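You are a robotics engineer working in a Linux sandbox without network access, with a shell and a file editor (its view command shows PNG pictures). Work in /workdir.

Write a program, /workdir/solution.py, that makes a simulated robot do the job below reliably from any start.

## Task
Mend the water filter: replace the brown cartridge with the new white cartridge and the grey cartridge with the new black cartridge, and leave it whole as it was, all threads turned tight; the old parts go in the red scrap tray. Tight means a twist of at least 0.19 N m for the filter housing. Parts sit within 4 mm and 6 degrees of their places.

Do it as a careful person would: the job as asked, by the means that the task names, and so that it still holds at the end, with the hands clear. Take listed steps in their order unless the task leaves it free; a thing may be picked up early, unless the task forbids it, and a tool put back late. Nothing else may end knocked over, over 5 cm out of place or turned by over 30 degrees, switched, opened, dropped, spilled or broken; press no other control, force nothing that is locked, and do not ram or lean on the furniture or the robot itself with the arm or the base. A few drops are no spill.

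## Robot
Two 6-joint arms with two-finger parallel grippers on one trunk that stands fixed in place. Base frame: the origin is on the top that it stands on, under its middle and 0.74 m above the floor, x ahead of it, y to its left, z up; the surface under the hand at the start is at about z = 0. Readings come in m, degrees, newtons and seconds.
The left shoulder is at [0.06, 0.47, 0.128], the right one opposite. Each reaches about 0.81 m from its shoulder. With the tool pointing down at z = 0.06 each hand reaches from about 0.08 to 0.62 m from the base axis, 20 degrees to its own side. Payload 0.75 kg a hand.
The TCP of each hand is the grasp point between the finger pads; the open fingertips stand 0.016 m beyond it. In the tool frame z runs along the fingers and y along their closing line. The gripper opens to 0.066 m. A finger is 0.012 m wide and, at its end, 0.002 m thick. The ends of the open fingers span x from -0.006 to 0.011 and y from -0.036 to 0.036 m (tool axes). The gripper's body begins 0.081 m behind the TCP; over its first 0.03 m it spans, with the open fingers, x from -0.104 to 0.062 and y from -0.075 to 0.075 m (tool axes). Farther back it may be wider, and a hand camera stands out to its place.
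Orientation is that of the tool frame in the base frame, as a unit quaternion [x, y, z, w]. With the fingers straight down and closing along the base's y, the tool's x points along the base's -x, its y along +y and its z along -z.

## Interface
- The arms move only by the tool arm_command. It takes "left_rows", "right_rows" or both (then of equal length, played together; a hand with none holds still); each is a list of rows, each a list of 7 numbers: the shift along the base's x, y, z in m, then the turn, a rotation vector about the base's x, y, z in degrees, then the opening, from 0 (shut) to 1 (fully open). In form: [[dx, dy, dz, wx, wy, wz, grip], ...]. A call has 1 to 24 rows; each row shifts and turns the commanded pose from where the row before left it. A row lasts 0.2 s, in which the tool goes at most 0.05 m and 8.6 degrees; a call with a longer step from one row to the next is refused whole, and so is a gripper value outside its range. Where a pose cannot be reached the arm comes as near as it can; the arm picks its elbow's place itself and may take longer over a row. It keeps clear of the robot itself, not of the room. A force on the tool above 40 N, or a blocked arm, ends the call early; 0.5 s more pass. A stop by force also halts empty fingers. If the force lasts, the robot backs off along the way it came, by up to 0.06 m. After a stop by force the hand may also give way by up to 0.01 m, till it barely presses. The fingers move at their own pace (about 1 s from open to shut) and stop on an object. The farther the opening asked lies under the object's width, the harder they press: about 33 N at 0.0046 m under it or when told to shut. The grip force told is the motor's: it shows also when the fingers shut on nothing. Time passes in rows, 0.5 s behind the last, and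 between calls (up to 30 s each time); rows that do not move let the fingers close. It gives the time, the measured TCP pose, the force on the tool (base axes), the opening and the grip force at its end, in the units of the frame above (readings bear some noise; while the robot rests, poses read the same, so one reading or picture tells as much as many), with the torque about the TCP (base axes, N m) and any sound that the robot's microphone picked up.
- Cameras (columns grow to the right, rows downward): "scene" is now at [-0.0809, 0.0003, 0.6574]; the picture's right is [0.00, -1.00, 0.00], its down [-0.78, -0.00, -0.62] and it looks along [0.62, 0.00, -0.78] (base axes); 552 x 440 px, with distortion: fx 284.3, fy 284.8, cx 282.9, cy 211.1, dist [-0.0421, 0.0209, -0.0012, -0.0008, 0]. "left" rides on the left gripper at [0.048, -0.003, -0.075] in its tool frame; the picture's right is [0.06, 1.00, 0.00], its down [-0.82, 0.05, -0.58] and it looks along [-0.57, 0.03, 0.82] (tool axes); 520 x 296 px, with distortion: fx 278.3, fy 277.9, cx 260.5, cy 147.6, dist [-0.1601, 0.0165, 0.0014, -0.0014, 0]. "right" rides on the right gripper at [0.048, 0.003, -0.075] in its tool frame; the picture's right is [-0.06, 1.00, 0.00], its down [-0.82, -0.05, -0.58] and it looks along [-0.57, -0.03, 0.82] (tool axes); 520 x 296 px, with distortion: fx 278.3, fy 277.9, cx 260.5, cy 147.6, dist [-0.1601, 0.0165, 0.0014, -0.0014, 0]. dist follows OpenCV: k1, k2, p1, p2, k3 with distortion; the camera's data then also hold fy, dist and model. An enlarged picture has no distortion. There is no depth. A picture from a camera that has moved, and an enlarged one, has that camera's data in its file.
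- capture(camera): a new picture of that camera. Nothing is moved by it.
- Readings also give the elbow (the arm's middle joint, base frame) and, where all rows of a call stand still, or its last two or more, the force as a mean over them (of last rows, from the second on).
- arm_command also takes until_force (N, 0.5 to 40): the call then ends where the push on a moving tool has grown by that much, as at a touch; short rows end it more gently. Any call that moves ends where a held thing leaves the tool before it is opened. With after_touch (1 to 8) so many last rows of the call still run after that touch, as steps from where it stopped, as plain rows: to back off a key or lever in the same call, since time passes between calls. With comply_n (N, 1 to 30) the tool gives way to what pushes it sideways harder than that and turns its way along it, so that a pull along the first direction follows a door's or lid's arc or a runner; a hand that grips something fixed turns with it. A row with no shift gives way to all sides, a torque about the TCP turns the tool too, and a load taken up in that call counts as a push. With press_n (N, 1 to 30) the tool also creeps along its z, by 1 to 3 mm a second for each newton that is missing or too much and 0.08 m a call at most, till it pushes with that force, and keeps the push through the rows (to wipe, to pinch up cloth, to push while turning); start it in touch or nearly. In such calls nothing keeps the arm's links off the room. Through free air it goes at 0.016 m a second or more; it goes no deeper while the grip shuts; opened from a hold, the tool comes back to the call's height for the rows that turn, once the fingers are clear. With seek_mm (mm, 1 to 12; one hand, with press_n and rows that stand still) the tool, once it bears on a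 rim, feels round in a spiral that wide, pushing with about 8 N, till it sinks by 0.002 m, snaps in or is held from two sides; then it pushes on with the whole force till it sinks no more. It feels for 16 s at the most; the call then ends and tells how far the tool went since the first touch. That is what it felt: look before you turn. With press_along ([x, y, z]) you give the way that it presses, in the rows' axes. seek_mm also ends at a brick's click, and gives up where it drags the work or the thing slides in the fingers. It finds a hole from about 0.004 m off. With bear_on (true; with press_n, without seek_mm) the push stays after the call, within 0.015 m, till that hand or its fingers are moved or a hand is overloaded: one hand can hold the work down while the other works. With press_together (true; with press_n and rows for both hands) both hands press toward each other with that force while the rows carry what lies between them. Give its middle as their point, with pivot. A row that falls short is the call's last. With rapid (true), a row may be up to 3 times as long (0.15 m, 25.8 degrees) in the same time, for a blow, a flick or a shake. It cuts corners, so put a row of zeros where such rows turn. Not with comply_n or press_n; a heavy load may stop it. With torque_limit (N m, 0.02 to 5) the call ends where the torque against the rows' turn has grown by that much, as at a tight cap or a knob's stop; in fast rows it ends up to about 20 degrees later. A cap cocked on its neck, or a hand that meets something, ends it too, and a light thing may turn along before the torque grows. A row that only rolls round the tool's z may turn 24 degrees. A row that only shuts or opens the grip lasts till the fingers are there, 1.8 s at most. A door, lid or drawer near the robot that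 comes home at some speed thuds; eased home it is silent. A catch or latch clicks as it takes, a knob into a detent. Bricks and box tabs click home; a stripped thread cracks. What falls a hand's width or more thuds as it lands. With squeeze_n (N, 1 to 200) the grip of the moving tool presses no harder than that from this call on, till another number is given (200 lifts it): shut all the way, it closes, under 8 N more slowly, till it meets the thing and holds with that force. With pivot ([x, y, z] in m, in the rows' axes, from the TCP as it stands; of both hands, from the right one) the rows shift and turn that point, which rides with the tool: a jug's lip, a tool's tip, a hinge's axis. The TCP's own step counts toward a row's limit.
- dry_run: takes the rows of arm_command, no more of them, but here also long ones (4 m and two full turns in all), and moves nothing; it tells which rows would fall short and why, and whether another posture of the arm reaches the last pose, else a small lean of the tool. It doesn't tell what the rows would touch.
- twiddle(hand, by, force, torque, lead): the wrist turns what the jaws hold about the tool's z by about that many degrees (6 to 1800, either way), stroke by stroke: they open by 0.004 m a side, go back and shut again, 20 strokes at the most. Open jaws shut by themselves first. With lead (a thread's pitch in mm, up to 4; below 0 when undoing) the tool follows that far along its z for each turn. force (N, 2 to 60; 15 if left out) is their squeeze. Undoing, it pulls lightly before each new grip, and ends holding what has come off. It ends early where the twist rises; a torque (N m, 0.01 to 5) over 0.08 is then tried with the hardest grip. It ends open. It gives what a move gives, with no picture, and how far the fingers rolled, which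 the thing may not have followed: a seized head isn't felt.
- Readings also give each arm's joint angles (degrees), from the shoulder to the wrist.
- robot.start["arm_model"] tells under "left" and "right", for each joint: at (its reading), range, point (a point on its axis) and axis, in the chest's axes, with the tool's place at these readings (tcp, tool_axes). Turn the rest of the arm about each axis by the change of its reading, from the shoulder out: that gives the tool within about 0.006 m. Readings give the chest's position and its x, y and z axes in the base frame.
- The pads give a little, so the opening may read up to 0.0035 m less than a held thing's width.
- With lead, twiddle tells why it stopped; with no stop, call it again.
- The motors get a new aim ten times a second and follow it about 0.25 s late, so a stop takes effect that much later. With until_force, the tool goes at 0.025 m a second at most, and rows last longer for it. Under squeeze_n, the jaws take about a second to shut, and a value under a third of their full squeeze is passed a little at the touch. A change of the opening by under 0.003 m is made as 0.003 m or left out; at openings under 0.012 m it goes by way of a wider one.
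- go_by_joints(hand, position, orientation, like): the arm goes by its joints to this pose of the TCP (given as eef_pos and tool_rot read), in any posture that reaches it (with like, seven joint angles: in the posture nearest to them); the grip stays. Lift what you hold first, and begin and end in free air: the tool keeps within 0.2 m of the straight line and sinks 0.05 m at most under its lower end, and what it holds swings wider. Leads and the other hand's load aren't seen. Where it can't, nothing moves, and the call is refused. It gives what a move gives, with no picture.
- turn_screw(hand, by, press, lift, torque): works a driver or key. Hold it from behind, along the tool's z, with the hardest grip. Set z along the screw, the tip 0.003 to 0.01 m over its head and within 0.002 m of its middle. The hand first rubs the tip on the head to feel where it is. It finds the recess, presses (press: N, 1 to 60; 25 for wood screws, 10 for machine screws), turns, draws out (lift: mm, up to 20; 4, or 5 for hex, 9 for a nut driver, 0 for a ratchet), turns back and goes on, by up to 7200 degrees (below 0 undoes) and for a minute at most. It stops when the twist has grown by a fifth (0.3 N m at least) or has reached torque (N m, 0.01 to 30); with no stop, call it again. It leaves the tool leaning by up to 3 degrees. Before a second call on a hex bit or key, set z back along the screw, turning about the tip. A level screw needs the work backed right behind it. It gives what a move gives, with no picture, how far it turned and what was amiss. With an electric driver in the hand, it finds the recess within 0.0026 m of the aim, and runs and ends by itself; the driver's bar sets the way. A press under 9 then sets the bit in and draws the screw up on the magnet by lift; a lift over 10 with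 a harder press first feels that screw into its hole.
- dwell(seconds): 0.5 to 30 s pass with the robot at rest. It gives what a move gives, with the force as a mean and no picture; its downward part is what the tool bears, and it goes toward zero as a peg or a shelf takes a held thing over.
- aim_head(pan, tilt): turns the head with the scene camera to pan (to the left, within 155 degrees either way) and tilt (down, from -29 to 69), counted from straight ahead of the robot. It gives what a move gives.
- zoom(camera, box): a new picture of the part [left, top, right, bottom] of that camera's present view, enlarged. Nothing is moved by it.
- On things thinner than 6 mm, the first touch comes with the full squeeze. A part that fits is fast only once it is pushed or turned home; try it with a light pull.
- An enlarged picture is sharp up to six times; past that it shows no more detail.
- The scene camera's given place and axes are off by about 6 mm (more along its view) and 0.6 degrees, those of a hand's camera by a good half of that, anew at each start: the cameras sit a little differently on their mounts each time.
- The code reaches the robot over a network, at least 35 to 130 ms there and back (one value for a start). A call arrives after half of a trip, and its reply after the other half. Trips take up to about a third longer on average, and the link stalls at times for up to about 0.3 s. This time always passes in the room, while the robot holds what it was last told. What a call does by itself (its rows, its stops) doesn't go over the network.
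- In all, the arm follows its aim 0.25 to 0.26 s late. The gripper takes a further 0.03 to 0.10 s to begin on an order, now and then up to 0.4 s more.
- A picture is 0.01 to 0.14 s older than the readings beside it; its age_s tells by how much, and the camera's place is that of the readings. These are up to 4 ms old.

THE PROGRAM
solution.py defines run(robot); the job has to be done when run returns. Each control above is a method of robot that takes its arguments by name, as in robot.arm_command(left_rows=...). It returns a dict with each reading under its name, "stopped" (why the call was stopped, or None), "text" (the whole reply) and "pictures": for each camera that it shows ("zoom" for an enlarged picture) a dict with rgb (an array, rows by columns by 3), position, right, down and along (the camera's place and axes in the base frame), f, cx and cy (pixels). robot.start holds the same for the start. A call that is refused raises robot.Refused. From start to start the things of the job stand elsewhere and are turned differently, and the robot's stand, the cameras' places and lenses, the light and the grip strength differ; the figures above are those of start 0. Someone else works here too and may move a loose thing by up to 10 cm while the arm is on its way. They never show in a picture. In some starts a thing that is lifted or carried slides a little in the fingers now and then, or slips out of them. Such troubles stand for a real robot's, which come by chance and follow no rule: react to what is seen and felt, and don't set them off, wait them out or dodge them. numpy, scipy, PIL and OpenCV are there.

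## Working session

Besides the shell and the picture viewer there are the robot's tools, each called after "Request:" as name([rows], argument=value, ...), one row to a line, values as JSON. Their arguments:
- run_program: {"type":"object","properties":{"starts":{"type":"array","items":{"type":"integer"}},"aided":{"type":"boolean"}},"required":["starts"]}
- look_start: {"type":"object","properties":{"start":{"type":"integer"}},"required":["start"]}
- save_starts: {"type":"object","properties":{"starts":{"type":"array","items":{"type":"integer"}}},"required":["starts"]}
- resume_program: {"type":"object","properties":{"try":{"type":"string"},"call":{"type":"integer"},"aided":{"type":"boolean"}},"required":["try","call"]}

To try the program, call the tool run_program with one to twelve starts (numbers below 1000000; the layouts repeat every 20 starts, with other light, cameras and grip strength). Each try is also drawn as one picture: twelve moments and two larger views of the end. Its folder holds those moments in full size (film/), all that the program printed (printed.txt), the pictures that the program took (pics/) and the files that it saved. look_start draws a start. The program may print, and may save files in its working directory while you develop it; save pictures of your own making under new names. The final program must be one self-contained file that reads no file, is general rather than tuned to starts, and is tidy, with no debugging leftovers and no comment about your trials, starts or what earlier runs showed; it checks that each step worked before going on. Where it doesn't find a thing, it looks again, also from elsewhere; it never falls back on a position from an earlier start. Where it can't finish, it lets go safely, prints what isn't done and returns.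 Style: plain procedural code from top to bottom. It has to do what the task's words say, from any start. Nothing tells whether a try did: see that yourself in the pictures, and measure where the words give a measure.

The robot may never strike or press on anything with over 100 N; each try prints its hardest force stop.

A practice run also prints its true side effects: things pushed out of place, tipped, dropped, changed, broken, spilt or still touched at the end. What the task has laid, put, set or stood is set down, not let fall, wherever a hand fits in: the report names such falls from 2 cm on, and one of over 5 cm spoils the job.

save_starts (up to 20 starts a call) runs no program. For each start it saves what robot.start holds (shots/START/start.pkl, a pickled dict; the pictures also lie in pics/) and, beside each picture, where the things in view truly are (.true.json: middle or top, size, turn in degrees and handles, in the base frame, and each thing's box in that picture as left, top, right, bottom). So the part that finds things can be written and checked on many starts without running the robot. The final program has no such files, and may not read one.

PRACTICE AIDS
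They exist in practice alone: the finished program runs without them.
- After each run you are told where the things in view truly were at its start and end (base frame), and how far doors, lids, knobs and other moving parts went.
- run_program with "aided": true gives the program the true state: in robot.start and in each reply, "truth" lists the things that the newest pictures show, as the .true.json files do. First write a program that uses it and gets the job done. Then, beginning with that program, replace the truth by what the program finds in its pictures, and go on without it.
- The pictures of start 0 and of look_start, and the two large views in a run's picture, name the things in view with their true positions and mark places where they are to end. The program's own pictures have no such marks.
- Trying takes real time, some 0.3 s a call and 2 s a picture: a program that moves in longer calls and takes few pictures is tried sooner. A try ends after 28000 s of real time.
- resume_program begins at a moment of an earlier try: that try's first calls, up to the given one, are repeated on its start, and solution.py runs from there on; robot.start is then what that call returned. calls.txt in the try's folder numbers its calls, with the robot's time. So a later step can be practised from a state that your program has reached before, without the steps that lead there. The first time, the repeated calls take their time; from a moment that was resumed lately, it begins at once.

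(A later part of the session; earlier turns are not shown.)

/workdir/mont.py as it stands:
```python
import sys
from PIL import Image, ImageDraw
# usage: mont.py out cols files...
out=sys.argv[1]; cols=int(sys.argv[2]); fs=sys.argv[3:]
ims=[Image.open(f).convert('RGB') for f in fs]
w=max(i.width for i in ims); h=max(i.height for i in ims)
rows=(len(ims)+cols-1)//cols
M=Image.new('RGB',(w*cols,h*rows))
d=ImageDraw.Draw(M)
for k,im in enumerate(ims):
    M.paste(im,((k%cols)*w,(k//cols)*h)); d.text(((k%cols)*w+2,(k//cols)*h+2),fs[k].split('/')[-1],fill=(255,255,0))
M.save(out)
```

View /workdir/pics/m0.png

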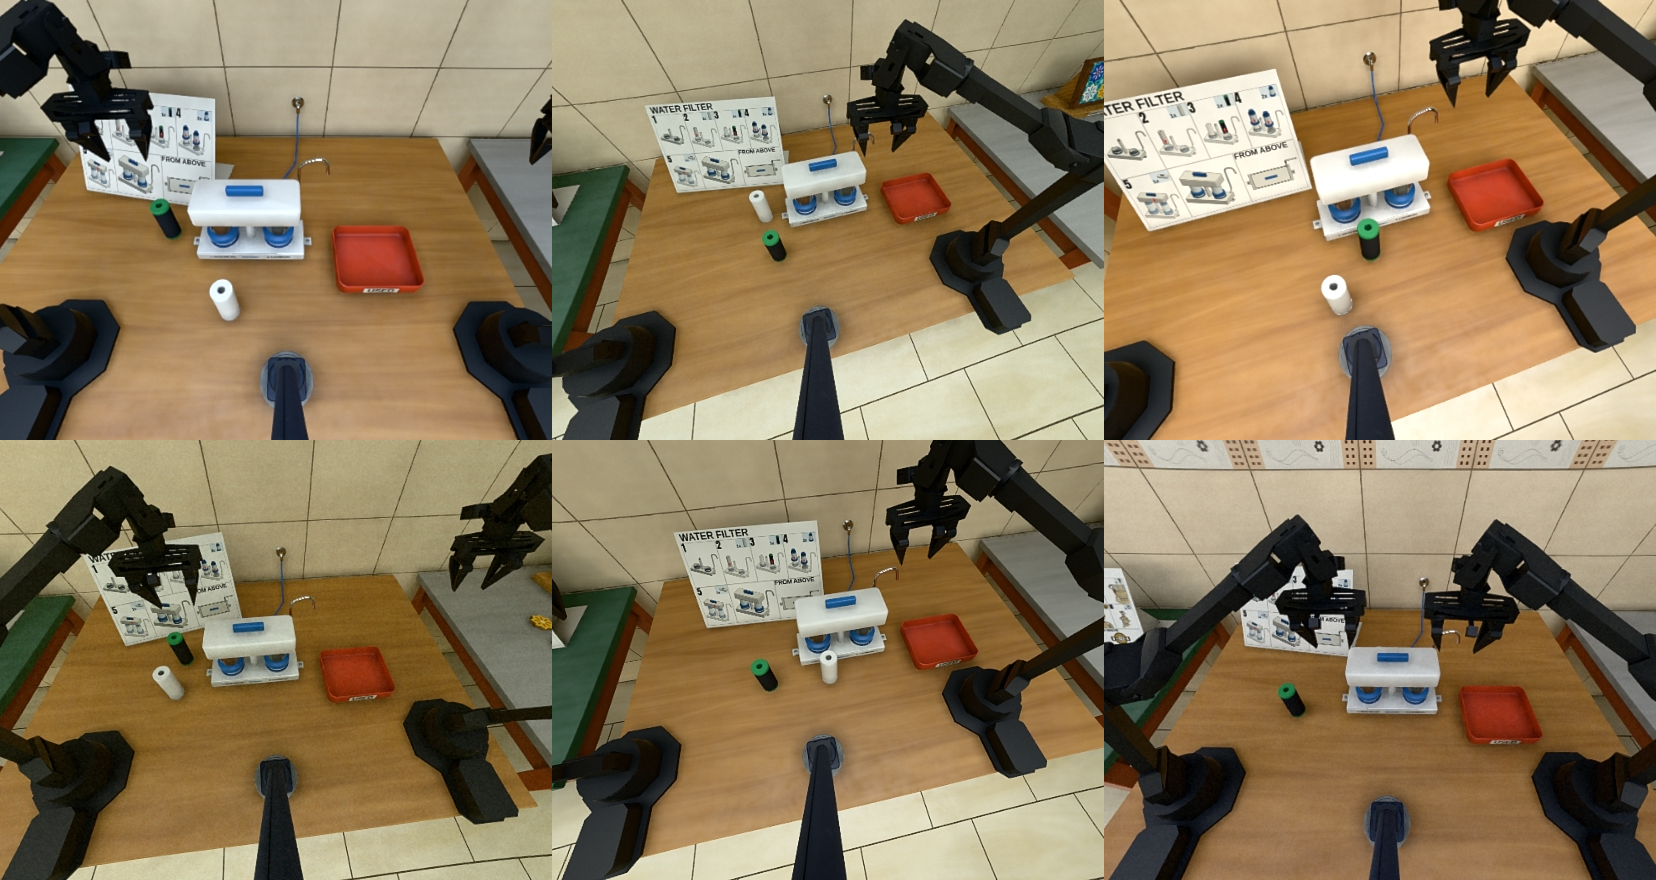

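View /workdir/pics/m6.png

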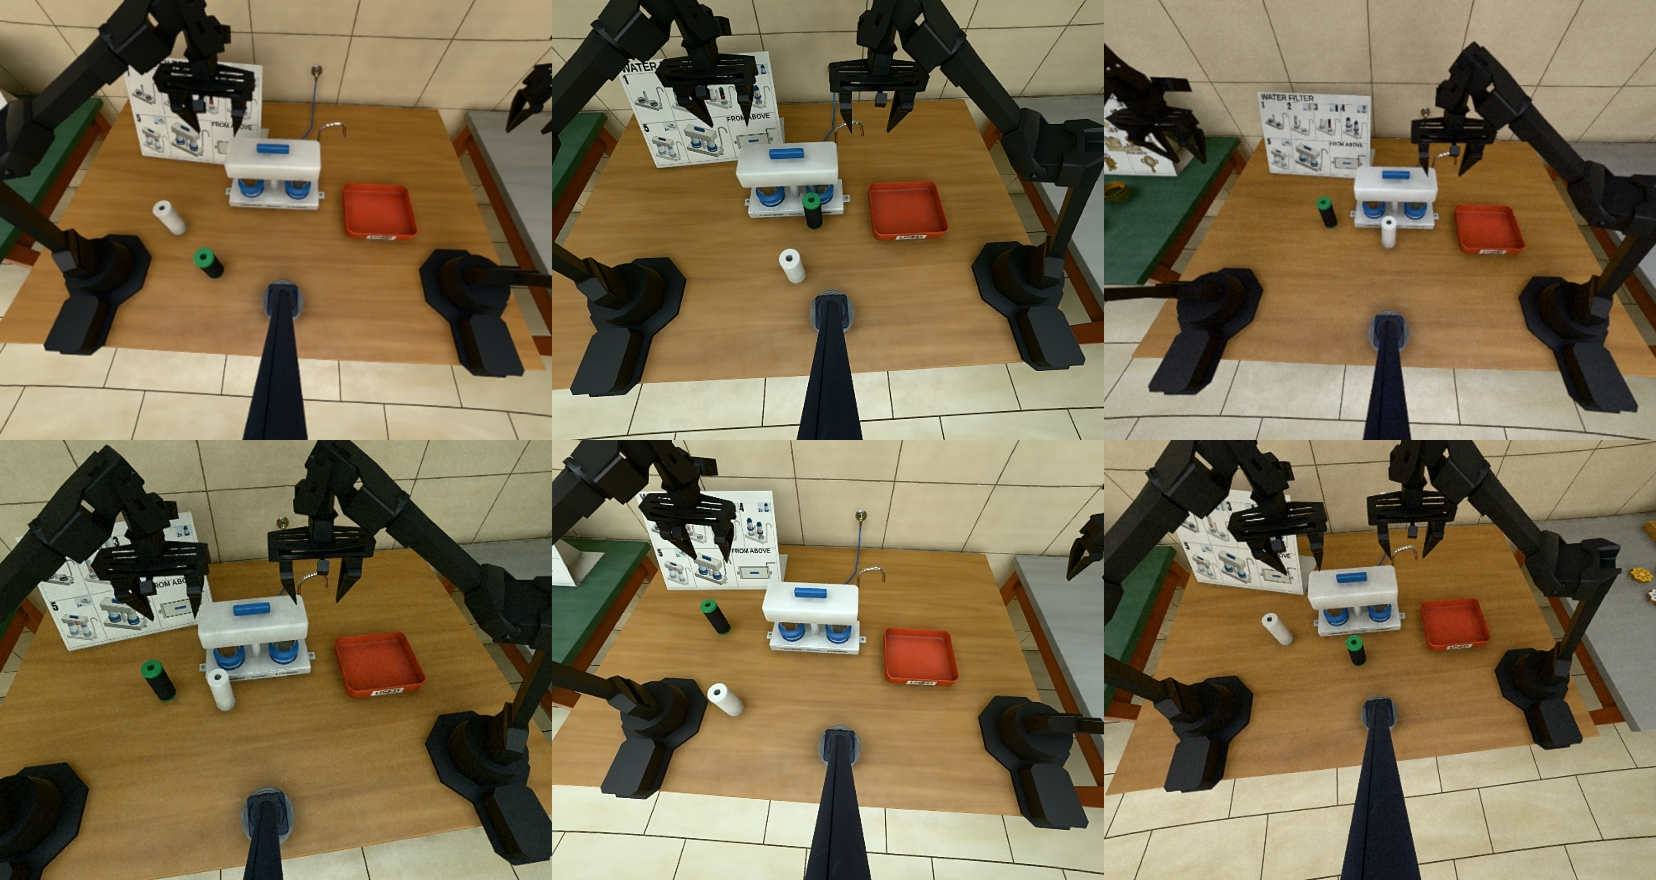

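View /workdir/pics/m12.png

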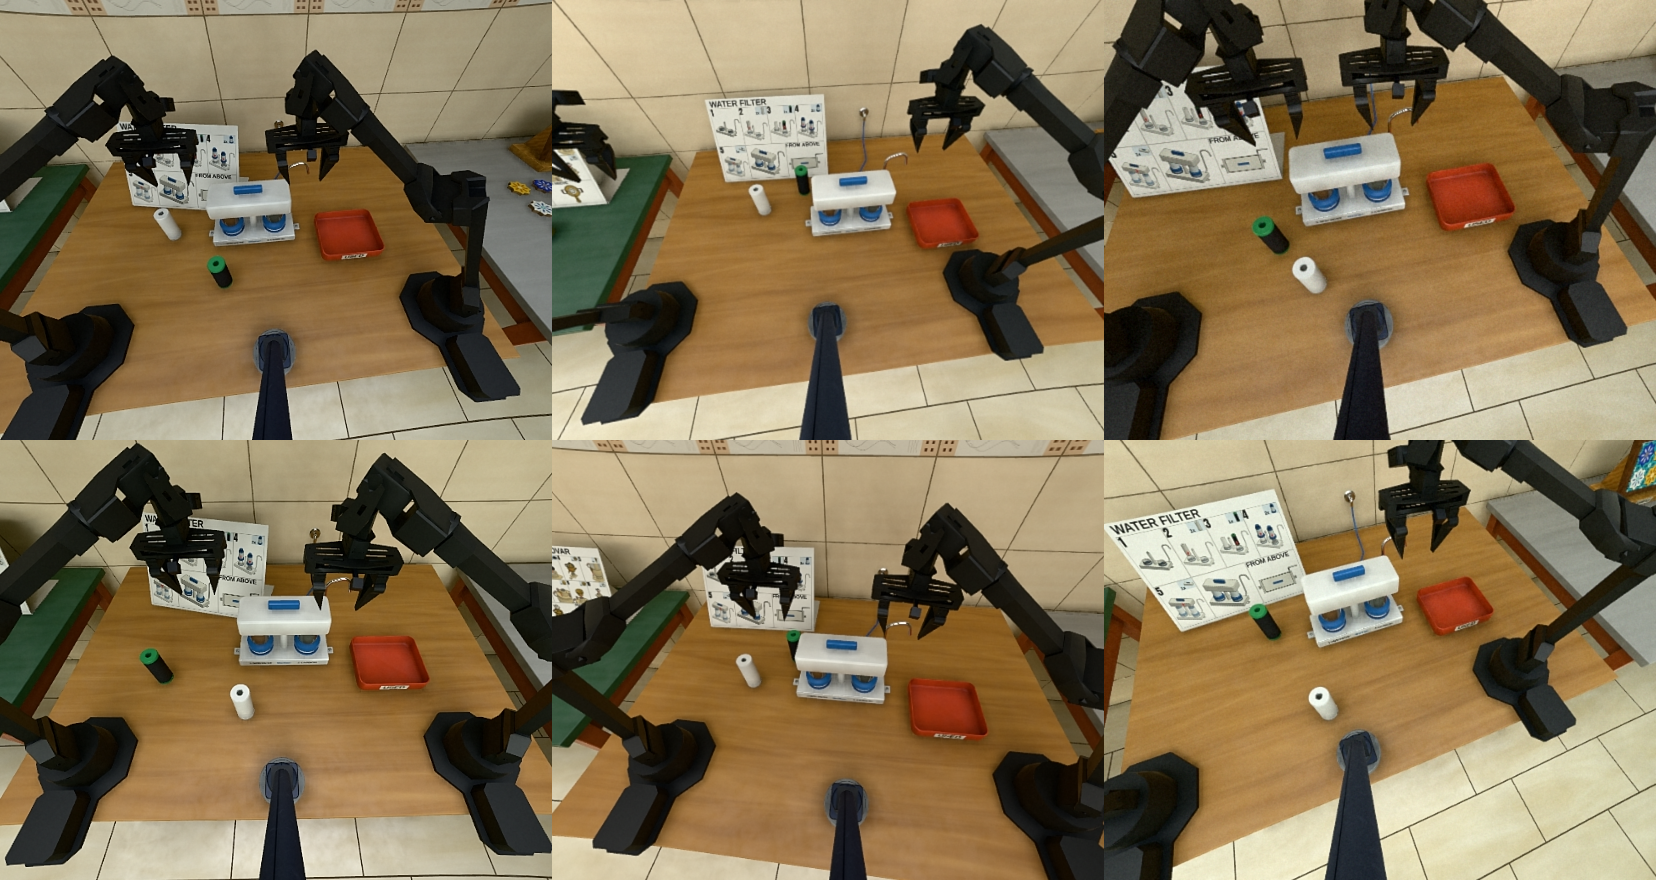

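```bash
cd /workdir; python3 -c "import cv2, scipy, numpy; print(cv2.__version__, scipy.__version__, numpy.__version__)"; python3 -c "import matplotlib" ; ls runs
```

```text
4.12.0 1.16.1 2.3.5
002_start1
003_start1Traceback (most recent call last):
  File "<string>", line 1, in <module>
    import matplotlib
ModuleNotFoundError: No module named 'matplotlib'
```

```bash
cd /workdir; cat > solution.py <<'E'
import numpy as np, time
from scipy.spatial.transform import Rotation as Rot
def show(r,h='left'):
    print(r['clock'],r[h+'_eef_pos'],r[h+'_tool_rot'],r[h+'_wrist_force'],r[h+'_ft_torque'],r[h+'_joint angles'],r['stopped'],list(r['pictures'].keys()) if 'pictures' in r else None)
def run(robot):
    print(robot.start.keys()); print(robot.start['truth'])
    print([m for m in dir(robot) if not m.startswith('_')])
    t=time.time()
    r=robot.arm_command(left_rows=[[0,0,0,0,0,0,1]]); print(r['text']); print(r.keys()); show(r); print(time.time()-t)
    for i in range(3):
        r=robot.arm_command(left_rows=[[0,0,0,0,0,0,1]]); show(r); print(time.time()-t)
    r=robot.arm_command(left_rows=[[0,-0.02,0,0,0,0,1]]*5); show(r)
    r=robot.dwell(seconds=1); show(r)
    for i in range(6):
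        r=robot.arm_command(left_rows=[[0,-0.001,0,0,0,0,1]]); show(r)
    for i in range(6):
        r=robot.arm_command(left_rows=[[0,0.001,0,0,0,0,1]]); show(r)
    for i in range(6):
        r=robot.arm_command(left_rows=[[0,0,-0.002,0,0,0,1]]); show(r)
    for i in range(6):
        r=robot.arm_command(left_rows=[[0,0,0.002,0,0,0,1]]); show(r)
    print(time.time()-t)
    r=robot.dry_run(left_rows=[[0.05,-0.3,0,0,0,0,1]]); print(r)
    r=robot.capture(camera='left'); print(r['text'], r.keys())
    r=robot.zoom(camera='left',box=[0,0,260,148]); print(r['text'], r.keys(), r['pictures']['zoom']['rgb'].shape)
    r=robot.aim_head(pan=10,tilt=55); print(r['text'], r['pictures'].keys())
    print(time.time()-t)
E
```

```text
(no output)
```

Request:
run_program(starts=[0], aided=true)

```text
start 0: the program ran to its end; ended at 26 s after 34 calls; force stops 0; side effects: none; picture: runs/004_start0/film.png
truly, at the start (base frame, m): white cartridge middle [0.144, 0.128, 0.06], turned 6.0 degrees; black cartridge middle [0.356, 0.31, 0.06], turned 30.0 degrees; filter housing middle [0.33, 0.16, 0.115], turned -90.0 degrees; filter housing middle [0.33, 0.02, 0.115], turned -90.0 degrees; white filter cover middle [0.33, 0.09, 0.176], turned -90.0 degrees; brown cartridge middle [0.33, 0.16, 0.096], turned -90.0 degrees; grey cartridge middle [0.33, 0.02, 0.096], turned -90.0 degrees; red scrap tray top [0.27, -0.22, 0.004], turned -90.0 degrees; leaflet middle [0.569, 0.396, 0.133], turned -100.0 degrees; red scrap tray middle [0.27, -0.22, 0.02], turned -90.0 degrees
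truly, at the end (base frame, m): white cartridge middle [0.144, 0.128, 0.06], turned 6.0 degrees; black cartridge middle [0.356, 0.31, 0.06], turned 30.0 degrees; filter housing middle [0.33, 0.16, 0.115], turned -90.0 degrees; filter housing middle [0.33, 0.02, 0.115], turned -90.0 degrees; white filter cover middle [0.33, 0.09, 0.176], turned -90.0 degrees; brown cartridge middle [0.33, 0.16, 0.096], turned -90.0 degrees; grey cartridge middle [0.33, 0.02, 0.096], turned -90.0 degrees; red scrap tray top [0.27, -0.22, 0.004], turned -90.0 degrees; red scrap tray middle [0.27, -0.22, 0.02], turned -90.0 degrees; leaflet middle [0.569, 0.396, 0.133], turned -100.0 degrees
 short by 0.22 m and 0.0 degrees; no clear posture reaches the last pose from here)', 'truth': [{'name': 'white cartridge', 'centre': [0.144, 0.128, 0.06], 'size': [0.046, 0.044, 0.12], 'yaw': 6.0, 'tilt': 0, 'foot_top_z': [0.0, 0.12]}, {'name': 'black cartridge', 'centre': [0.356, 0.31, 0.06], 'size': [0.046, 0.044, 0.12], 'yaw': 30.0, 'tilt': 0, 'foot_top_z': [0.0, 0.12]}, {'name': 'filter housing', 'centre': [0.33, 0.16, 0.115], 'size': [0.079, 0.079, 0.134], 'yaw': -90.0, 'tilt': 0, 'foot_top_z': [0.048, 0.182]}, {'name': 'filter housing', 'centre': [0.33, 0.02, 0.115], 'size': [0.079, 0.079, 0.134], 'yaw': -90.0, 'tilt': 0, 'foot_top_z': [0.048, 0.182]}, {'name': 'white filter cover', 'centre': [0.33, 0.09, 0.176], 'size': [0.238, 0.098, 0.072], 'yaw': -90.0, 'tilt': 0, 'foot_top_z': [0.14, 0.212]}, {'name': 'brown cartridge', 'centre': [0.33, 0.16, 0.096], 'size': [0.046, 0.044, 0.12], 'yaw': -90.0, 'tilt': 0, 'foot_top_z': [0.036, 0.156]}, {'name': 'grey cartridge', 'centre': [0.33, 0.02, 0.096], 'size': [0.046, 0.044, 0.12], 'yaw': -90.0, 'tilt': 0, 'foot_top_z': [0.036, 0.156]}, {'name': 'red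 scrap tray', 'top': [0.27, -0.22, 0.004], 'size': [0.194, 0.164], 'yaw': -90.0}, {'name': 'red scrap tray', 'centre': [0.27, -0.22, 0.02], 'size': [0.2, 0.17, 0.04], 'yaw': -90.0, 'tilt': 0, 'foot_top_z': [0.0, 0.04]}, {'name': 'leaflet', 'centre': [0.569, 0.396, 0.133], 'size': [0.42, 0.193, 0.265], 'yaw': -100.0, 'tilt': 0, 'foot_top_z': [0.0, 0.265]}], 'pictures': {}}
taken dict_keys(['stopped', 'text', 'taken', 'truth', 'pictures'])
1.45 times; it has an f, cx and cy of its own dict_keys(['stopped', 'text', '1.45 times; it has an f, cx and cy of its own', 'truth', 'pictures']) (295, 520, 3)
clock: 25.5
left_eef_pos: [0.3064, 0.1834, 0.3248]
left_tool_rot: [0.001, 1.0, 0.006, -0.004]
left_wrist_force: [-4.8, 4.8, -8.1]
left_ft_torque: [-0.26, -0.13, -0.01]
left_opening: 0.066
left_finger_force: 0.0
left_joint angles: [49.3, 8.1, 0.0, 60.9, 0.0, 111.9, 49.1]
left_elbow: [0.126, 0.3931, 0.417]
right_eef_pos: [0.3001, -0.4703, 0.3262]
right_tool_rot: [-0.002, 1.0, -0.001, -0.004]
right_wrist_force: [-0.7, 0.3, -1.0]
right_ft_torque: [0.02, -0.05, 0.03]
right_opening: 0.066
right_finger_force: 0.0
right_joint angles: [0.1, -19.2, 0.0, 90.8, -0.1, 109.0, -0.2]
right_elbow: [0.017, -0.4701, 0.431]
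chest position: [-0.0001, -0.0002, 0.1278]
chest axes: [[1.0, 0.0, 0.0], [0.0, 1.0, 0.0], [0.0, 0.0, 1.0]]
head pan, tilt: [9.9, 54.9] dict_keys([])
16.99985909461975
```

```bash
cd /workdir; ls runs/*_start0/pics | head -30
```

```text
000_left.json
000_left.png
000_right.json
000_right.png
000_scene.json
000_scene.png
036_left.json
036_left.png
037_zoom.json
037_zoom.png
```

```bash
cd /workdir; cut -c1-260 runs/004_start0/printed.txt | head -75; head -5 runs/004_start0/calls.txt
```

```text
dict_keys(['stopped', 'text', 'clock', 'left_eef_pos', 'left_tool_rot', 'left_wrist_force', 'left_ft_torque', 'left_opening', 'left_finger_force', 'left_joint angles', 'left_elbow', 'right_eef_pos', 'right_tool_rot', 'right_wrist_force', 'right_ft_torque', 'ri
[{'name': 'white cartridge', 'centre': [0.144, 0.128, 0.06], 'size': [0.046, 0.044, 0.12], 'yaw': 6.0, 'tilt': 0, 'foot_top_z': [0.0, 0.12]}, {'name': 'black cartridge', 'centre': [0.356, 0.31, 0.06], 'size': [0.046, 0.044, 0.12], 'yaw': 30.0, 'tilt': 0, 'foot
['Refused', 'start']
clock: 0.8
left_eef_pos: [0.3063, 0.2852, 0.3286]
left_tool_rot: [0.0, 1.0, 0.003, -0.003]
left_wrist_force: [-2.4, 2.2, -4.7]
left_mean force: [-2.05, 1.21, -2.78]
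left_ft_torque: [-0.15, -0.29, 0.04]
left_opening: 0.066
left_finger_force: 0.0
left_joint angles: [36.9, -6.5, 0.0, 78.0, 0.0, 109.0, 36.8]
left_elbow: [0.08, 0.455, 0.4332]
right_eef_pos: [0.3003, -0.4702, 0.3262]
right_tool_rot: [-0.002, 1.0, -0.001, -0.003]
right_wrist_force: [0.2, -0.7, -1.4]
right_mean force: [-0.21, -0.04, -0.82]
right_ft_torque: [0.03, -0.16, 0.01]
right_opening: 0.066
right_finger_force: 0.1
right_joint angles: [0.1, -19.3, 0.0, 90.8, -0.1, 108.9, -0.2]
right_elbow: [0.017, -0.4701, 0.431]
left joints allow a turn about the tool's z of: [210.0, -130.0]
chest position: [-0.0001, -0.0002, 0.1278]
chest axes: [[1.0, 0.0, 0.0], [0.0, 1.0, 0.0], [0.0, 0.0, 1.0]]
head pan, tilt: [0.2, 51.6]
dict_keys(['stopped', 'text', 'clock', 'left_eef_pos', 'left_tool_rot', 'left_wrist_force', 'left_mean force', 'left_ft_torque', 'left_opening', 'left_finger_force', 'left_joint angles', 'left_elbow', 'right_eef_pos', 'right_tool_rot', 'right_wrist_force', 'ri
0.8 [0.3063, 0.2852, 0.3286] [0.0, 1.0, 0.003, -0.003] [-2.4, 2.2, -4.7] [-0.15, -0.29, 0.04] [36.9, -6.5, 0.0, 78.0, 0.0, 109.0, 36.8] None []
0.5074825286865234
1.5 [0.3063, 0.2852, 0.3286] [0.0, 1.0, 0.003, -0.003] [-2.9, 0.8, -4.3] [-0.09, -0.25, 0.05] [36.9, -6.5, 0.0, 78.0, 0.0, 109.1, 36.8] None []
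1.0179905891418457
2.3 [0.3063, 0.2852, 0.3287] [0.0, 1.0, 0.003, -0.003] [-2.0, 1.7, -3.0] [-0.16, -0.25, 0.02] [36.9, -6.5, 0.0, 77.9, 0.0, 109.1, 36.8] None []
1.452014684677124
3.0 [0.3063, 0.2852, 0.3288] [0.0, 1.0, 0.003, -0.003] [-1.6, 1.3, -3.3] [-0.09, -0.24, 0.06] [36.8, -6.5, 0.0, 77.9, 0.0, 109.1, 36.8] None []
1.8407227993011475
4.6 [0.3066, 0.1885, 0.3271] [0.0, 1.0, 0.004, -0.003] [-7.7, 10.4, -11.3] [-0.24, -0.17, -0.03] [48.8, 7.1, 0.0, 61.7, 0.0, 111.7, 48.7] None []
6.1 [0.3068, 0.1879, 0.3274] [0.0, 1.0, 0.003, -0.003] [-6.7, 8.8, -9.6] [-0.17, -0.2, 0.0] [48.8, 7.2, 0.0, 61.5, 0.0, 111.7, 48.8] None []
6.9 [0.3063, 0.1871, 0.328] [0.0, 1.0, 0.003, -0.003] [-8.6, 10.8, -11.9] [-0.22, -0.23, -0.01] [49.0, 7.4, 0.0, 61.2, 0.0, 111.9, 48.9] None []
7.6 [0.307, 0.1859, 0.3274] [0.0, 1.0, 0.003, -0.003] [-8.2, 8.9, -11.6] [-0.22, -0.25, 0.0] [49.0, 7.6, 0.0, 60.9, 0.0, 112.0, 48.9] None []
8.4 [0.3067, 0.1845, 0.3281] [0.0, 1.0, 0.003, -0.003] [-7.8, 10.5, -11.7] [-0.24, -0.22, -0.01] [49.2, 7.9, 0.0, 60.4, 0.0, 112.2, 49.1] None []
9.1 [0.3066, 0.1842, 0.3282] [0.001, 1.0, 0.003, -0.003] [-7.6, 9.3, -9.9] [-0.26, -0.22, 0.03] [49.2, 7.9, 0.0, 60.3, 0.0, 112.2, 49.1] None []
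9.9 [0.3061, 0.1831, 0.3284] [0.001, 1.0, 0.004, -0.003] [-7.1, 8.1, -9.2] [-0.1, -0.16, -0.02] [49.4, 8.1, 0.0, 60.0, 0.0, 112.4, 49.3] None []
10.7 [0.3055, 0.182, 0.3281] [0.0, 1.0, 0.004, -0.003] [-6.7, 9.1, -9.9] [-0.1, -0.12, 0.0] [49.6, 8.2, 0.0, 60.0, 0.0, 112.4, 49.5] None []
11.4 [0.3055, 0.1819, 0.3282] [0.001, 1.0, 0.004, -0.003] [-6.1, 8.4, -10.0] [-0.07, -0.07, -0.03] [49.6, 8.2, 0.0, 59.9, 0.0, 112.4, 49.5] None []
12.2 [0.3056, 0.1819, 0.3282] [0.001, 1.0, 0.004, -0.003] [-1.0, 1.4, 0.4] [0.06, -0.01, 0.03] [49.6, 8.2, 0.0, 59.9, 0.0, 112.4, 49.5] None []
12.9 [0.3057, 0.1819, 0.3281] [0.001, 1.0, 0.004, -0.003] [1.3, -3.0, 4.4] [0.1, 0.11, 0.01] [49.6, 8.2, 0.0, 59.9, 0.0, 112.4, 49.5] None []
13.7 [0.3056, 0.1821, 0.3276] [0.001, 1.0, 0.004, -0.004] [2.3, -3.2, 4.5] [0.07, 0.03, 0.06] [49.6, 8.2, 0.0, 60.0, 0.0, 112.4, 49.5] None []
14.4 [0.3056, 0.1822, 0.3271] [0.001, 1.0, 0.004, -0.004] [3.9, -5.4, 7.2] [0.12, 0.08, 0.03] [49.5, 8.2, 0.0, 60.1, 0.0, 112.4, 49.4] None []
15.2 [0.3058, 0.1826, 0.3266] [0.001, 1.0, 0.005, -0.004] [4.7, -6.6, 7.2] [0.05, 0.07, 0.05] [49.4, 8.2, 0.0, 60.3, 0.0, 112.4, 49.3] None []
15.9 [0.3059, 0.1824, 0.3241] [0.001, 1.0, 0.007, -0.006] [5.3, -7.5, 7.9] [0.2, 0.25, 0.04] [49.4, 8.2, 0.0, 60.8, 0.0, 112.1, 49.3] None []
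16.7 [0.3066, 0.1817, 0.3202] [0.001, 1.0, 0.008, -0.006] [6.9, -8.0, 8.5] [0.2, 0.23, -0.01] [49.4, 8.2, 0.0, 61.6, 0.0, 111.3, 49.3] None []
17.4 [0.3072, 0.1816, 0.3175] [0.002, 1.0, 0.009, -0.007] [7.3, -9.1, 9.0] [0.21, 0.24, 0.03] [49.4, 8.2, 0.0, 62.2, 0.0, 110.9, 49.2] None []
18.2 [0.3075, 0.1811, 0.3138] [0.001, 1.0, 0.009, -0.008] [7.7, -10.0, 10.3] [0.22, 0.27, 0.01] [49.4, 8.2, 0.0, 62.9, 0.0, 110.4, 49.2] None []
18.9 [0.3078, 0.1809, 0.3112] [0.001, 1.0, 0.01, -0.009] [8.1, -11.3, 8.8] [0.24, 0.23, -0.01] [49.4, 8.2, 0.0, 63.5, 0.0, 110.0, 49.2] None []
19.7 [0.308, 0.1806, 0.3084] [0.001, 1.0, 0.011, -0.01] [9.4, -11.0, 9.5] [0.19, 0.23, -0.01] [49.4, 8.1, 0.0, 64.1, 0.0, 109.5, 49.2] None []
20.5 [0.308, 0.1807, 0.3084] [0.001, 1.0, 0.011, -0.01] [7.7, -7.3, 4.0] [-0.05, 0.03, -0.03] [49.4, 8.1, 0.0, 64.1, 0.0, 109.5, 49.2] None []
21.2 [0.3071, 0.182, 0.3088] [0.001, 1.0, 0.014, -0.011] [-1.6, 1.0, -6.6] [-0.23, -0.19, -0.03] [49.4, 8.1, 0.0, 64.1, 0.0, 109.9, 49.2] None []
22.0 [0.3069, 0.1823, 0.3107] [0.001, 1.0, 0.013, -0.011] [-2.2, 0.7, -7.8] [-0.27, -0.18, -0.02] [49.4, 8.1, 0.0, 63.7, 0.0, 110.2, 49.2] None []
22.7 [0.3072, 0.1828, 0.3156] [0.001, 1.0, 0.01, -0.009] [-3.4, 2.5, -8.6] [-0.26, -0.15, 0.01] [49.3, 8.1, 0.0, 62.8, 0.0, 110.7, 49.1] None []
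23.5 [0.3067, 0.1829, 0.3189] [0.001, 1.0, 0.009, -0.007] [-3.4, 5.7, -9.1] [-0.26, -0.16, -0.01] [49.3, 8.1, 0.0, 62.1, 0.0, 111.2, 49.1] None []
24.2 [0.3064, 0.1834, 0.3244] [0.001, 1.0, 0.006, -0.005] [-5.6, 7.0, -9.6] [-0.27, -0.12, 0.0] [49.3, 8.1, 0.0, 60.9, 0.0, 111.9, 49.1] None []
15.09516716003418
{'stopped': None, 'text': 'left hand would fall short: row 1 (row 1: joint 5 at its end (1 is at the shoulder); short by 0.22 m and 0.0 degrees; no clear posture reaches the last pose from here)', 'left hand would fall short': 'row 1 (row 1: joint 5 at its end
taken dict_keys(['stopped', 'text', 'taken', 'truth', 'pictures'])
1.45 times; it has an f, cx and cy of its own dict_keys(['stopped', 'text', '1.45 times; it has an f, cx and cy of its own', 'truth', 'pictures']) (295, 520, 3)
clock: 25.5
left_eef_pos: [0.3064, 0.1834, 0.3248]
left_tool_rot: [0.001, 1.0, 0.006, -0.004]
left_wrist_force: [-4.8, 4.8, -8.1]
left_ft_torque: [-0.26, -0.13, -0.01]
left_opening: 0.066
left_finger_force: 0.0
left_joint angles: [49.3, 8.1, 0.0, 60.9, 0.0, 111.9, 49.1]
left_elbow: [0.126, 0.3931, 0.417]
right_eef_pos: [0.3001, -0.4703, 0.3262]
1 0.8 s arm_command
2 1.5 s arm_command
3 2.3 s arm_command
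4 3.0 s arm_command
5 4.6 s arm_command
```

```bash
mkdir -p /workdir/dev; cd /workdir; cat > dev/lib0.py <<'E'
import numpy as np, time, pickle, json
from scipy.spatial.transform import Rotation as Rot
np.set_printoptions(precision=4,suppress=True,linewidth=200)
S={}
def begin(robot):
    S['robot']=robot; S['r']=robot.start; S['grip']={'left':1.0,'right':1.0}
    for h in ('left','right'):
        if robot.start[h+'_finger_force']>3: S['grip'][h]=0.0
        else: S['grip'][h]=min(1,robot.start[h+'_opening']/0.066)
    S['n']=0
def call(name,**k):
    r=getattr(S['robot'],name)(**k); S['n']+=1
    if 'left_eef_pos' in r: S['r']=r
    if 'truth' in r: S['truth']=r['truth']
    return r
def pose(h):
    r=S['r']; return np.array(r[h+'_eef_pos']),Rot.from_quat(r[h+'_tool_rot']).as_matrix()
def toolR(az,tilt=0):
    return Rot.from_euler('ZY',[az,-tilt],degrees=True).as_matrix()@np.diag([-1.,1,-1])
def radial(h,p):
    return np.degrees(np.arctan2(p[1]-(0.47 if h=='left' else -0.47),p[0]-0.06))
def show(h,tag=''):
    r=S['r']; p,R=pose(h)
    extra=[l for l in r['text'].split('\n') if not l.startswith(('clock','left_','right_','chest','head','left joints','right joints'))]
    print(S['n'],tag,r['clock'],p,'z',R[:,2].round(3),'F',r[h+'_wrist_force'],'T',r[h+'_ft_torque'],'op',r[h+'_opening'],r[h+'_finger_force'],r['stopped'],extra)
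def shift(h,d,w=(0,0,0),n=None,step=0.03,astep=6,**k):
    d=np.array(d,float); w=np.array(w,float)
    if n is None: n=max(1,int(np.ceil(max(np.linalg.norm(d)/step,np.linalg.norm(w)/astep))))
    row=list(d/n)+list(w/n)+[S['grip'][h]]
    while n>0:
        m=min(n,24); n-=m
        r=call('arm_command',**{h+'_rows':[row]*m},**k)
        if r['stopped']: break
    return r
def goto(h,p,R=None,fix=1,**k):
    for i in range(1+fix):
        p0,R0=pose(h)
        if R is None: R=R0
        d=np.array(p)-p0; w=Rot.from_matrix(R@R0.T).as_rotvec(degrees=True)
        if i and np.linalg.norm(d)<0.001 and np.linalg.norm(w)<0.5: break
        r=shift(h,d,w,**k)
        if r['stopped']: print('STOP',r['stopped']); break
    return r
def grip(h,g,**k):
    S['grip'][h]=g
    return call('arm_command',**{h+'_rows':[[0,0,0,0,0,0,g]]},**k)
LOG=[]
def snap(cam,tag=''):
    r=call('capture',camera=cam); LOG.append((tag,cam,r['pictures'][cam],S['r'],r.get('truth'))); return r['pictures'][cam]
def proj(pic,P):
    P=np.asarray(P,float)-pic['position']
    x=P@pic['right']/(P@pic['along']); y=P@pic['down']/(P@pic['along'])
    if 'dist' in pic:
        k1,k2,p1,p2,k3=pic['dist']; r2=x*x+y*y; g=1+k1*r2+k2*r2*r2
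        x,y=x*g+2*p1*x*y+p2*(r2+2*x*x),y*g+p1*(r2+2*y*y)+2*p2*x*y
    return np.stack([pic['cx']+pic['f']*x,pic['cy']+pic.get('fy',pic['f'])*y],-1)
def zoom(cam,ref,P,half,tag=''):
    u,v=proj(ref,P); hw=half*ref['f']/((np.array(P)-ref['position'])@ref['along'])
    H,W=ref['rgb'].shape[:2]; hh=hw*H/W
    u=np.clip(u,hw,W-hw); v=np.clip(v,hh,H-hh)
    r=call('zoom',camera=cam,box=[float(u-hw),float(v-hh),float(u+hw),float(v+hh)])
    LOG.append((tag,cam+'zoom',r['pictures']['zoom'],S['r'],r.get('truth'))); return r['pictures']['zoom']
def truth(*names):
    for t in S.get('truth',[]):
        if any(n in t['name'] for n in names) and 'centre' in t: print('     T',t['name'],t['centre'],t['yaw'],t['tilt'])
def save(): pickle.dump(LOG,open('log.pkl','wb'))
E
cat > dev/e1.py <<'E'
def run(robot):
    begin(robot); h='left'
    sc=snap('scene')
    H=np.array([0.33,0.09,0.205])
    for az,t,d in [(-90,0,0.10),(-90,20,0.10),(-90,0,0.05),(-90,0,0.025)]:
        R=toolR(az,t); goto(h,H+[0,0,d],R); show(h,'view'); snap(h,'view'); zoom('scene',sc,H+[0,0,d],0.12)
    goto(h,H,toolR(-90,0),step=0.01); show(h,'at'); snap(h); zoom('scene',sc,H,0.12)
    grip(h,0); show(h,'shut'); snap(h); truth('cover')
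    for i in range(6):
        shift(h,[0,0,0.004]); show(h,'up'); truth('cover')
    shift(h,[0,0,0.06],step=0.01); show(h,'up'); snap('scene'); truth('cover'); snap(h)
    zoom('scene',sc,[0.33,0.09,0.15],0.15)
    save()
E
cat > mk.sh <<'E'
#!/bin/bash
cat "$@" > /workdir/solution.py
E
chmod +x mk.sh; ./mk.sh dev/lib0.py dev/e1.py
```

```text
(no output)
```

Request:
run_program(starts=[0], aided=true)

```text
start 0: the program ran to its end; ended at 21 s after 33 calls; force stops 0; side effects: wf cover is still touched; picture: runs/005_start0/film.png
truly, at the start (base frame, m): white cartridge middle [0.144, 0.128, 0.06], turned 6.0 degrees; black cartridge middle [0.356, 0.31, 0.06], turned 30.0 degrees; filter housing middle [0.33, 0.16, 0.115], turned -90.0 degrees; filter housing middle [0.33, 0.02, 0.115], turned -90.0 degrees; white filter cover middle [0.33, 0.09, 0.176], turned -90.0 degrees; brown cartridge middle [0.33, 0.16, 0.096], turned -90.0 degrees; grey cartridge middle [0.33, 0.02, 0.096], turned -90.0 degrees; red scrap tray top [0.27, -0.22, 0.004], turned -90.0 degrees; leaflet middle [0.569, 0.396, 0.133], turned -100.0 degrees; red scrap tray middle [0.27, -0.22, 0.02], turned -90.0 degrees
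truly, at the end (base frame, m): white cartridge middle [0.144, 0.128, 0.06], turned 6.0 degrees; black cartridge middle [0.356, 0.31, 0.06], turned 30.0 degrees; filter housing middle [0.33, 0.16, 0.115], turned -90.0 degrees; filter housing middle [0.33, 0.02, 0.115], turned -90.0 degrees; white filter cover middle [0.328, 0.092, 0.27], turned -90.0 degrees; brown cartridge middle [0.33, 0.16, 0.096], turned -90.0 degrees; grey cartridge middle [0.33, 0.02, 0.096], turned -90.0 degrees; red scrap tray top [0.27, -0.22, 0.004], turned -90.0 degrees; red scrap tray middle [0.27, -0.22, 0.02], turned -90.0 degrees; leaflet middle [0.569, 0.396, 0.133], turned -100.0 degrees
3 view 4.8 [0.3301 0.0886 0.3056] z [ 0.     0.003 -1.   ] F [-2.0, 2.7, 0.1] T [0.23, 0.11, 0.01] op 0.066 0.1 None []
7 view 7.1 [0.3308 0.0896 0.3041] z [ 0.    -0.345 -0.939] F [7.5, -9.6, 6.6] T [0.17, 0.04, 0.02] op 0.066 0.1 None []
11 view 9.3 [0.3294 0.0906 0.2544] z [-0.004  0.004 -1.   ] F [-9.2, 14.4, -10.1] T [-0.18, -0.11, -0.04] op 0.066 0.0 None []
15 view 10.9 [0.3302 0.0881 0.2202] z [-0.011  0.014 -1.   ] F [11.0, -15.5, 6.8] T [0.3, 0.14, 0.02] op 0.066 0.1 None []
19 at 12.7 [0.3287 0.0905 0.2062] z [-0.    -0.003 -1.   ] F [9.1, -12.7, 4.3] T [0.21, 0.2, -0.03] op 0.066 0.1 None []
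22 shut 14.4 [0.3313 0.091  0.2064] z [ 0.007 -0.004 -1.   ] F [9.3, -10.7, 0.2] T [0.33, 0.19, -0.05] op 0.0154 32.8 None []
     T white filter cover [0.33, 0.09, 0.176] -90.0 0
24 up 15.2 [0.3313 0.091  0.2064] z [ 0.007 -0.004 -1.   ] F [3.3, -3.9, -11.3] T [-0.18, -0.27, -0.06] op 0.0154 32.8 None []
     T white filter cover [0.33, 0.09, 0.176] -90.0 0
25 up 15.9 [0.331  0.0915 0.2103] z [ 0.006 -0.003 -1.   ] F [-0.6, 1.4, -9.7] T [-0.38, -0.3, 0.02] op 0.0154 33.4 None ['heard: pop']
     T white filter cover [0.33, 0.09, 0.18] -90.0 0
26 up 16.7 [0.3301 0.0926 0.2165] z [ 0.003  0.    -1.   ] F [-3.7, 5.4, -8.5] T [-0.24, -0.15, -0.03] op 0.0153 33.0 None []
     T white filter cover [0.329, 0.092, 0.186] -90.0 0
27 up 17.4 [0.3297 0.0928 0.2205] z [ 0.003  0.    -1.   ] F [-4.6, 6.6, -8.0] T [-0.19, -0.21, -0.03] op 0.0153 33.2 None []
     T white filter cover [0.328, 0.092, 0.19] -90.0 0
28 up 18.2 [0.3292 0.0923 0.227 ] z [ 0.006 -0.003 -1.   ] F [-4.7, 7.0, -9.2] T [-0.25, -0.19, 0.0] op 0.0153 32.8 None []
     T white filter cover [0.328, 0.091, 0.197] -90.0 1
29 up 19.0 [0.329  0.0924 0.2327] z [ 0.007 -0.007 -1.   ] F [-5.7, 7.8, -9.3] T [-0.19, -0.23, -0.02] op 0.0153 32.1 None []
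     T white filter cover [0.328, 0.091, 0.202] -90.0 1
30 up 20.7 [0.3285 0.0933 0.3   ] z [ 0.018 -0.021 -1.   ] F [-10.9, 16.3, -13.5] T [-0.21, -0.21, 0.02] op 0.0153 32.5 None []
     T white filter cover [0.328, 0.092, 0.27] -90.0 2
```

```bash
cd /workdir; d=$(ls -d runs/* | tail -1); cat $d/printed.txt; ls $d $d/pics | grep -v json | tr '\n' ' '; python3 mont.py pics/z.png 4 $(ls $d/pics/*.png | grep -v 000_ | grep -v scene)
```

```text
3 view 4.8 [0.3301 0.0886 0.3056] z [ 0.     0.003 -1.   ] F [-2.0, 2.7, 0.1] T [0.23, 0.11, 0.01] op 0.066 0.1 None []
7 view 7.1 [0.3308 0.0896 0.3041] z [ 0.    -0.345 -0.939] F [7.5, -9.6, 6.6] T [0.17, 0.04, 0.02] op 0.066 0.1 None []
11 view 9.3 [0.3294 0.0906 0.2544] z [-0.004  0.004 -1.   ] F [-9.2, 14.4, -10.1] T [-0.18, -0.11, -0.04] op 0.066 0.0 None []
15 view 10.9 [0.3302 0.0881 0.2202] z [-0.011  0.014 -1.   ] F [11.0, -15.5, 6.8] T [0.3, 0.14, 0.02] op 0.066 0.1 None []
19 at 12.7 [0.3287 0.0905 0.2062] z [-0.    -0.003 -1.   ] F [9.1, -12.7, 4.3] T [0.21, 0.2, -0.03] op 0.066 0.1 None []
22 shut 14.4 [0.3313 0.091  0.2064] z [ 0.007 -0.004 -1.   ] F [9.3, -10.7, 0.2] T [0.33, 0.19, -0.05] op 0.0154 32.8 None []
     T white filter cover [0.33, 0.09, 0.176] -90.0 0
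24 up 15.2 [0.3313 0.091  0.2064] z [ 0.007 -0.004 -1.   ] F [3.3, -3.9, -11.3] T [-0.18, -0.27, -0.06] op 0.0154 32.8 None []
     T white filter cover [0.33, 0.09, 0.176] -90.0 0
25 up 15.9 [0.331  0.0915 0.2103] z [ 0.006 -0.003 -1.   ] F [-0.6, 1.4, -9.7] T [-0.38, -0.3, 0.02] op 0.0154 33.4 None ['heard: pop']
     T white filter cover [0.33, 0.09, 0.18] -90.0 0
26 up 16.7 [0.3301 0.0926 0.2165] z [ 0.003  0.    -1.   ] F [-3.7, 5.4, -8.5] T [-0.24, -0.15, -0.03] op 0.0153 33.0 None []
     T white filter cover [0.329, 0.092, 0.186] -90.0 0
27 up 17.4 [0.3297 0.0928 0.2205] z [ 0.003  0.    -1.   ] F [-4.6, 6.6, -8.0] T [-0.19, -0.21, -0.03] op 0.0153 33.2 None []
     T white filter cover [0.328, 0.092, 0.19] -90.0 0
28 up 18.2 [0.3292 0.0923 0.227 ] z [ 0.006 -0.003 -1.   ] F [-4.7, 7.0, -9.2] T [-0.25, -0.19, 0.0] op 0.0153 32.8 None []
     T white filter cover [0.328, 0.091, 0.197] -90.0 1
29 up 19.0 [0.329  0.0924 0.2327] z [ 0.007 -0.007 -1.   ] F [-5.7, 7.8, -9.3] T [-0.19, -0.23, -0.02] op 0.0153 32.1 None []
     T white filter cover [0.328, 0.091, 0.202] -90.0 1
30 up 20.7 [0.3285 0.0933 0.3   ] z [ 0.018 -0.021 -1.   ] F [-10.9, 16.3, -13.5] T [-0.21, -0.21, 0.02] op 0.0153 32.5 None []
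     T white filter cover [0.328, 0.092, 0.27] -90.0 2
runs/005_start0: calls.txt film film.png log.pkl pics printed.txt solution.py  runs/005_start0/pics: 000_left.png 000_right.png 000_scene.png 001_scene.png 004_left.png 005_zoom.png 009_left.png 010_zoom.png 013_left.png 014_zoom.png 017_left.png 018_zoom.png 022_left.png 023_zoom.png 025_left.png 034_scene.png 035_left.png 036_zoom.png 
```

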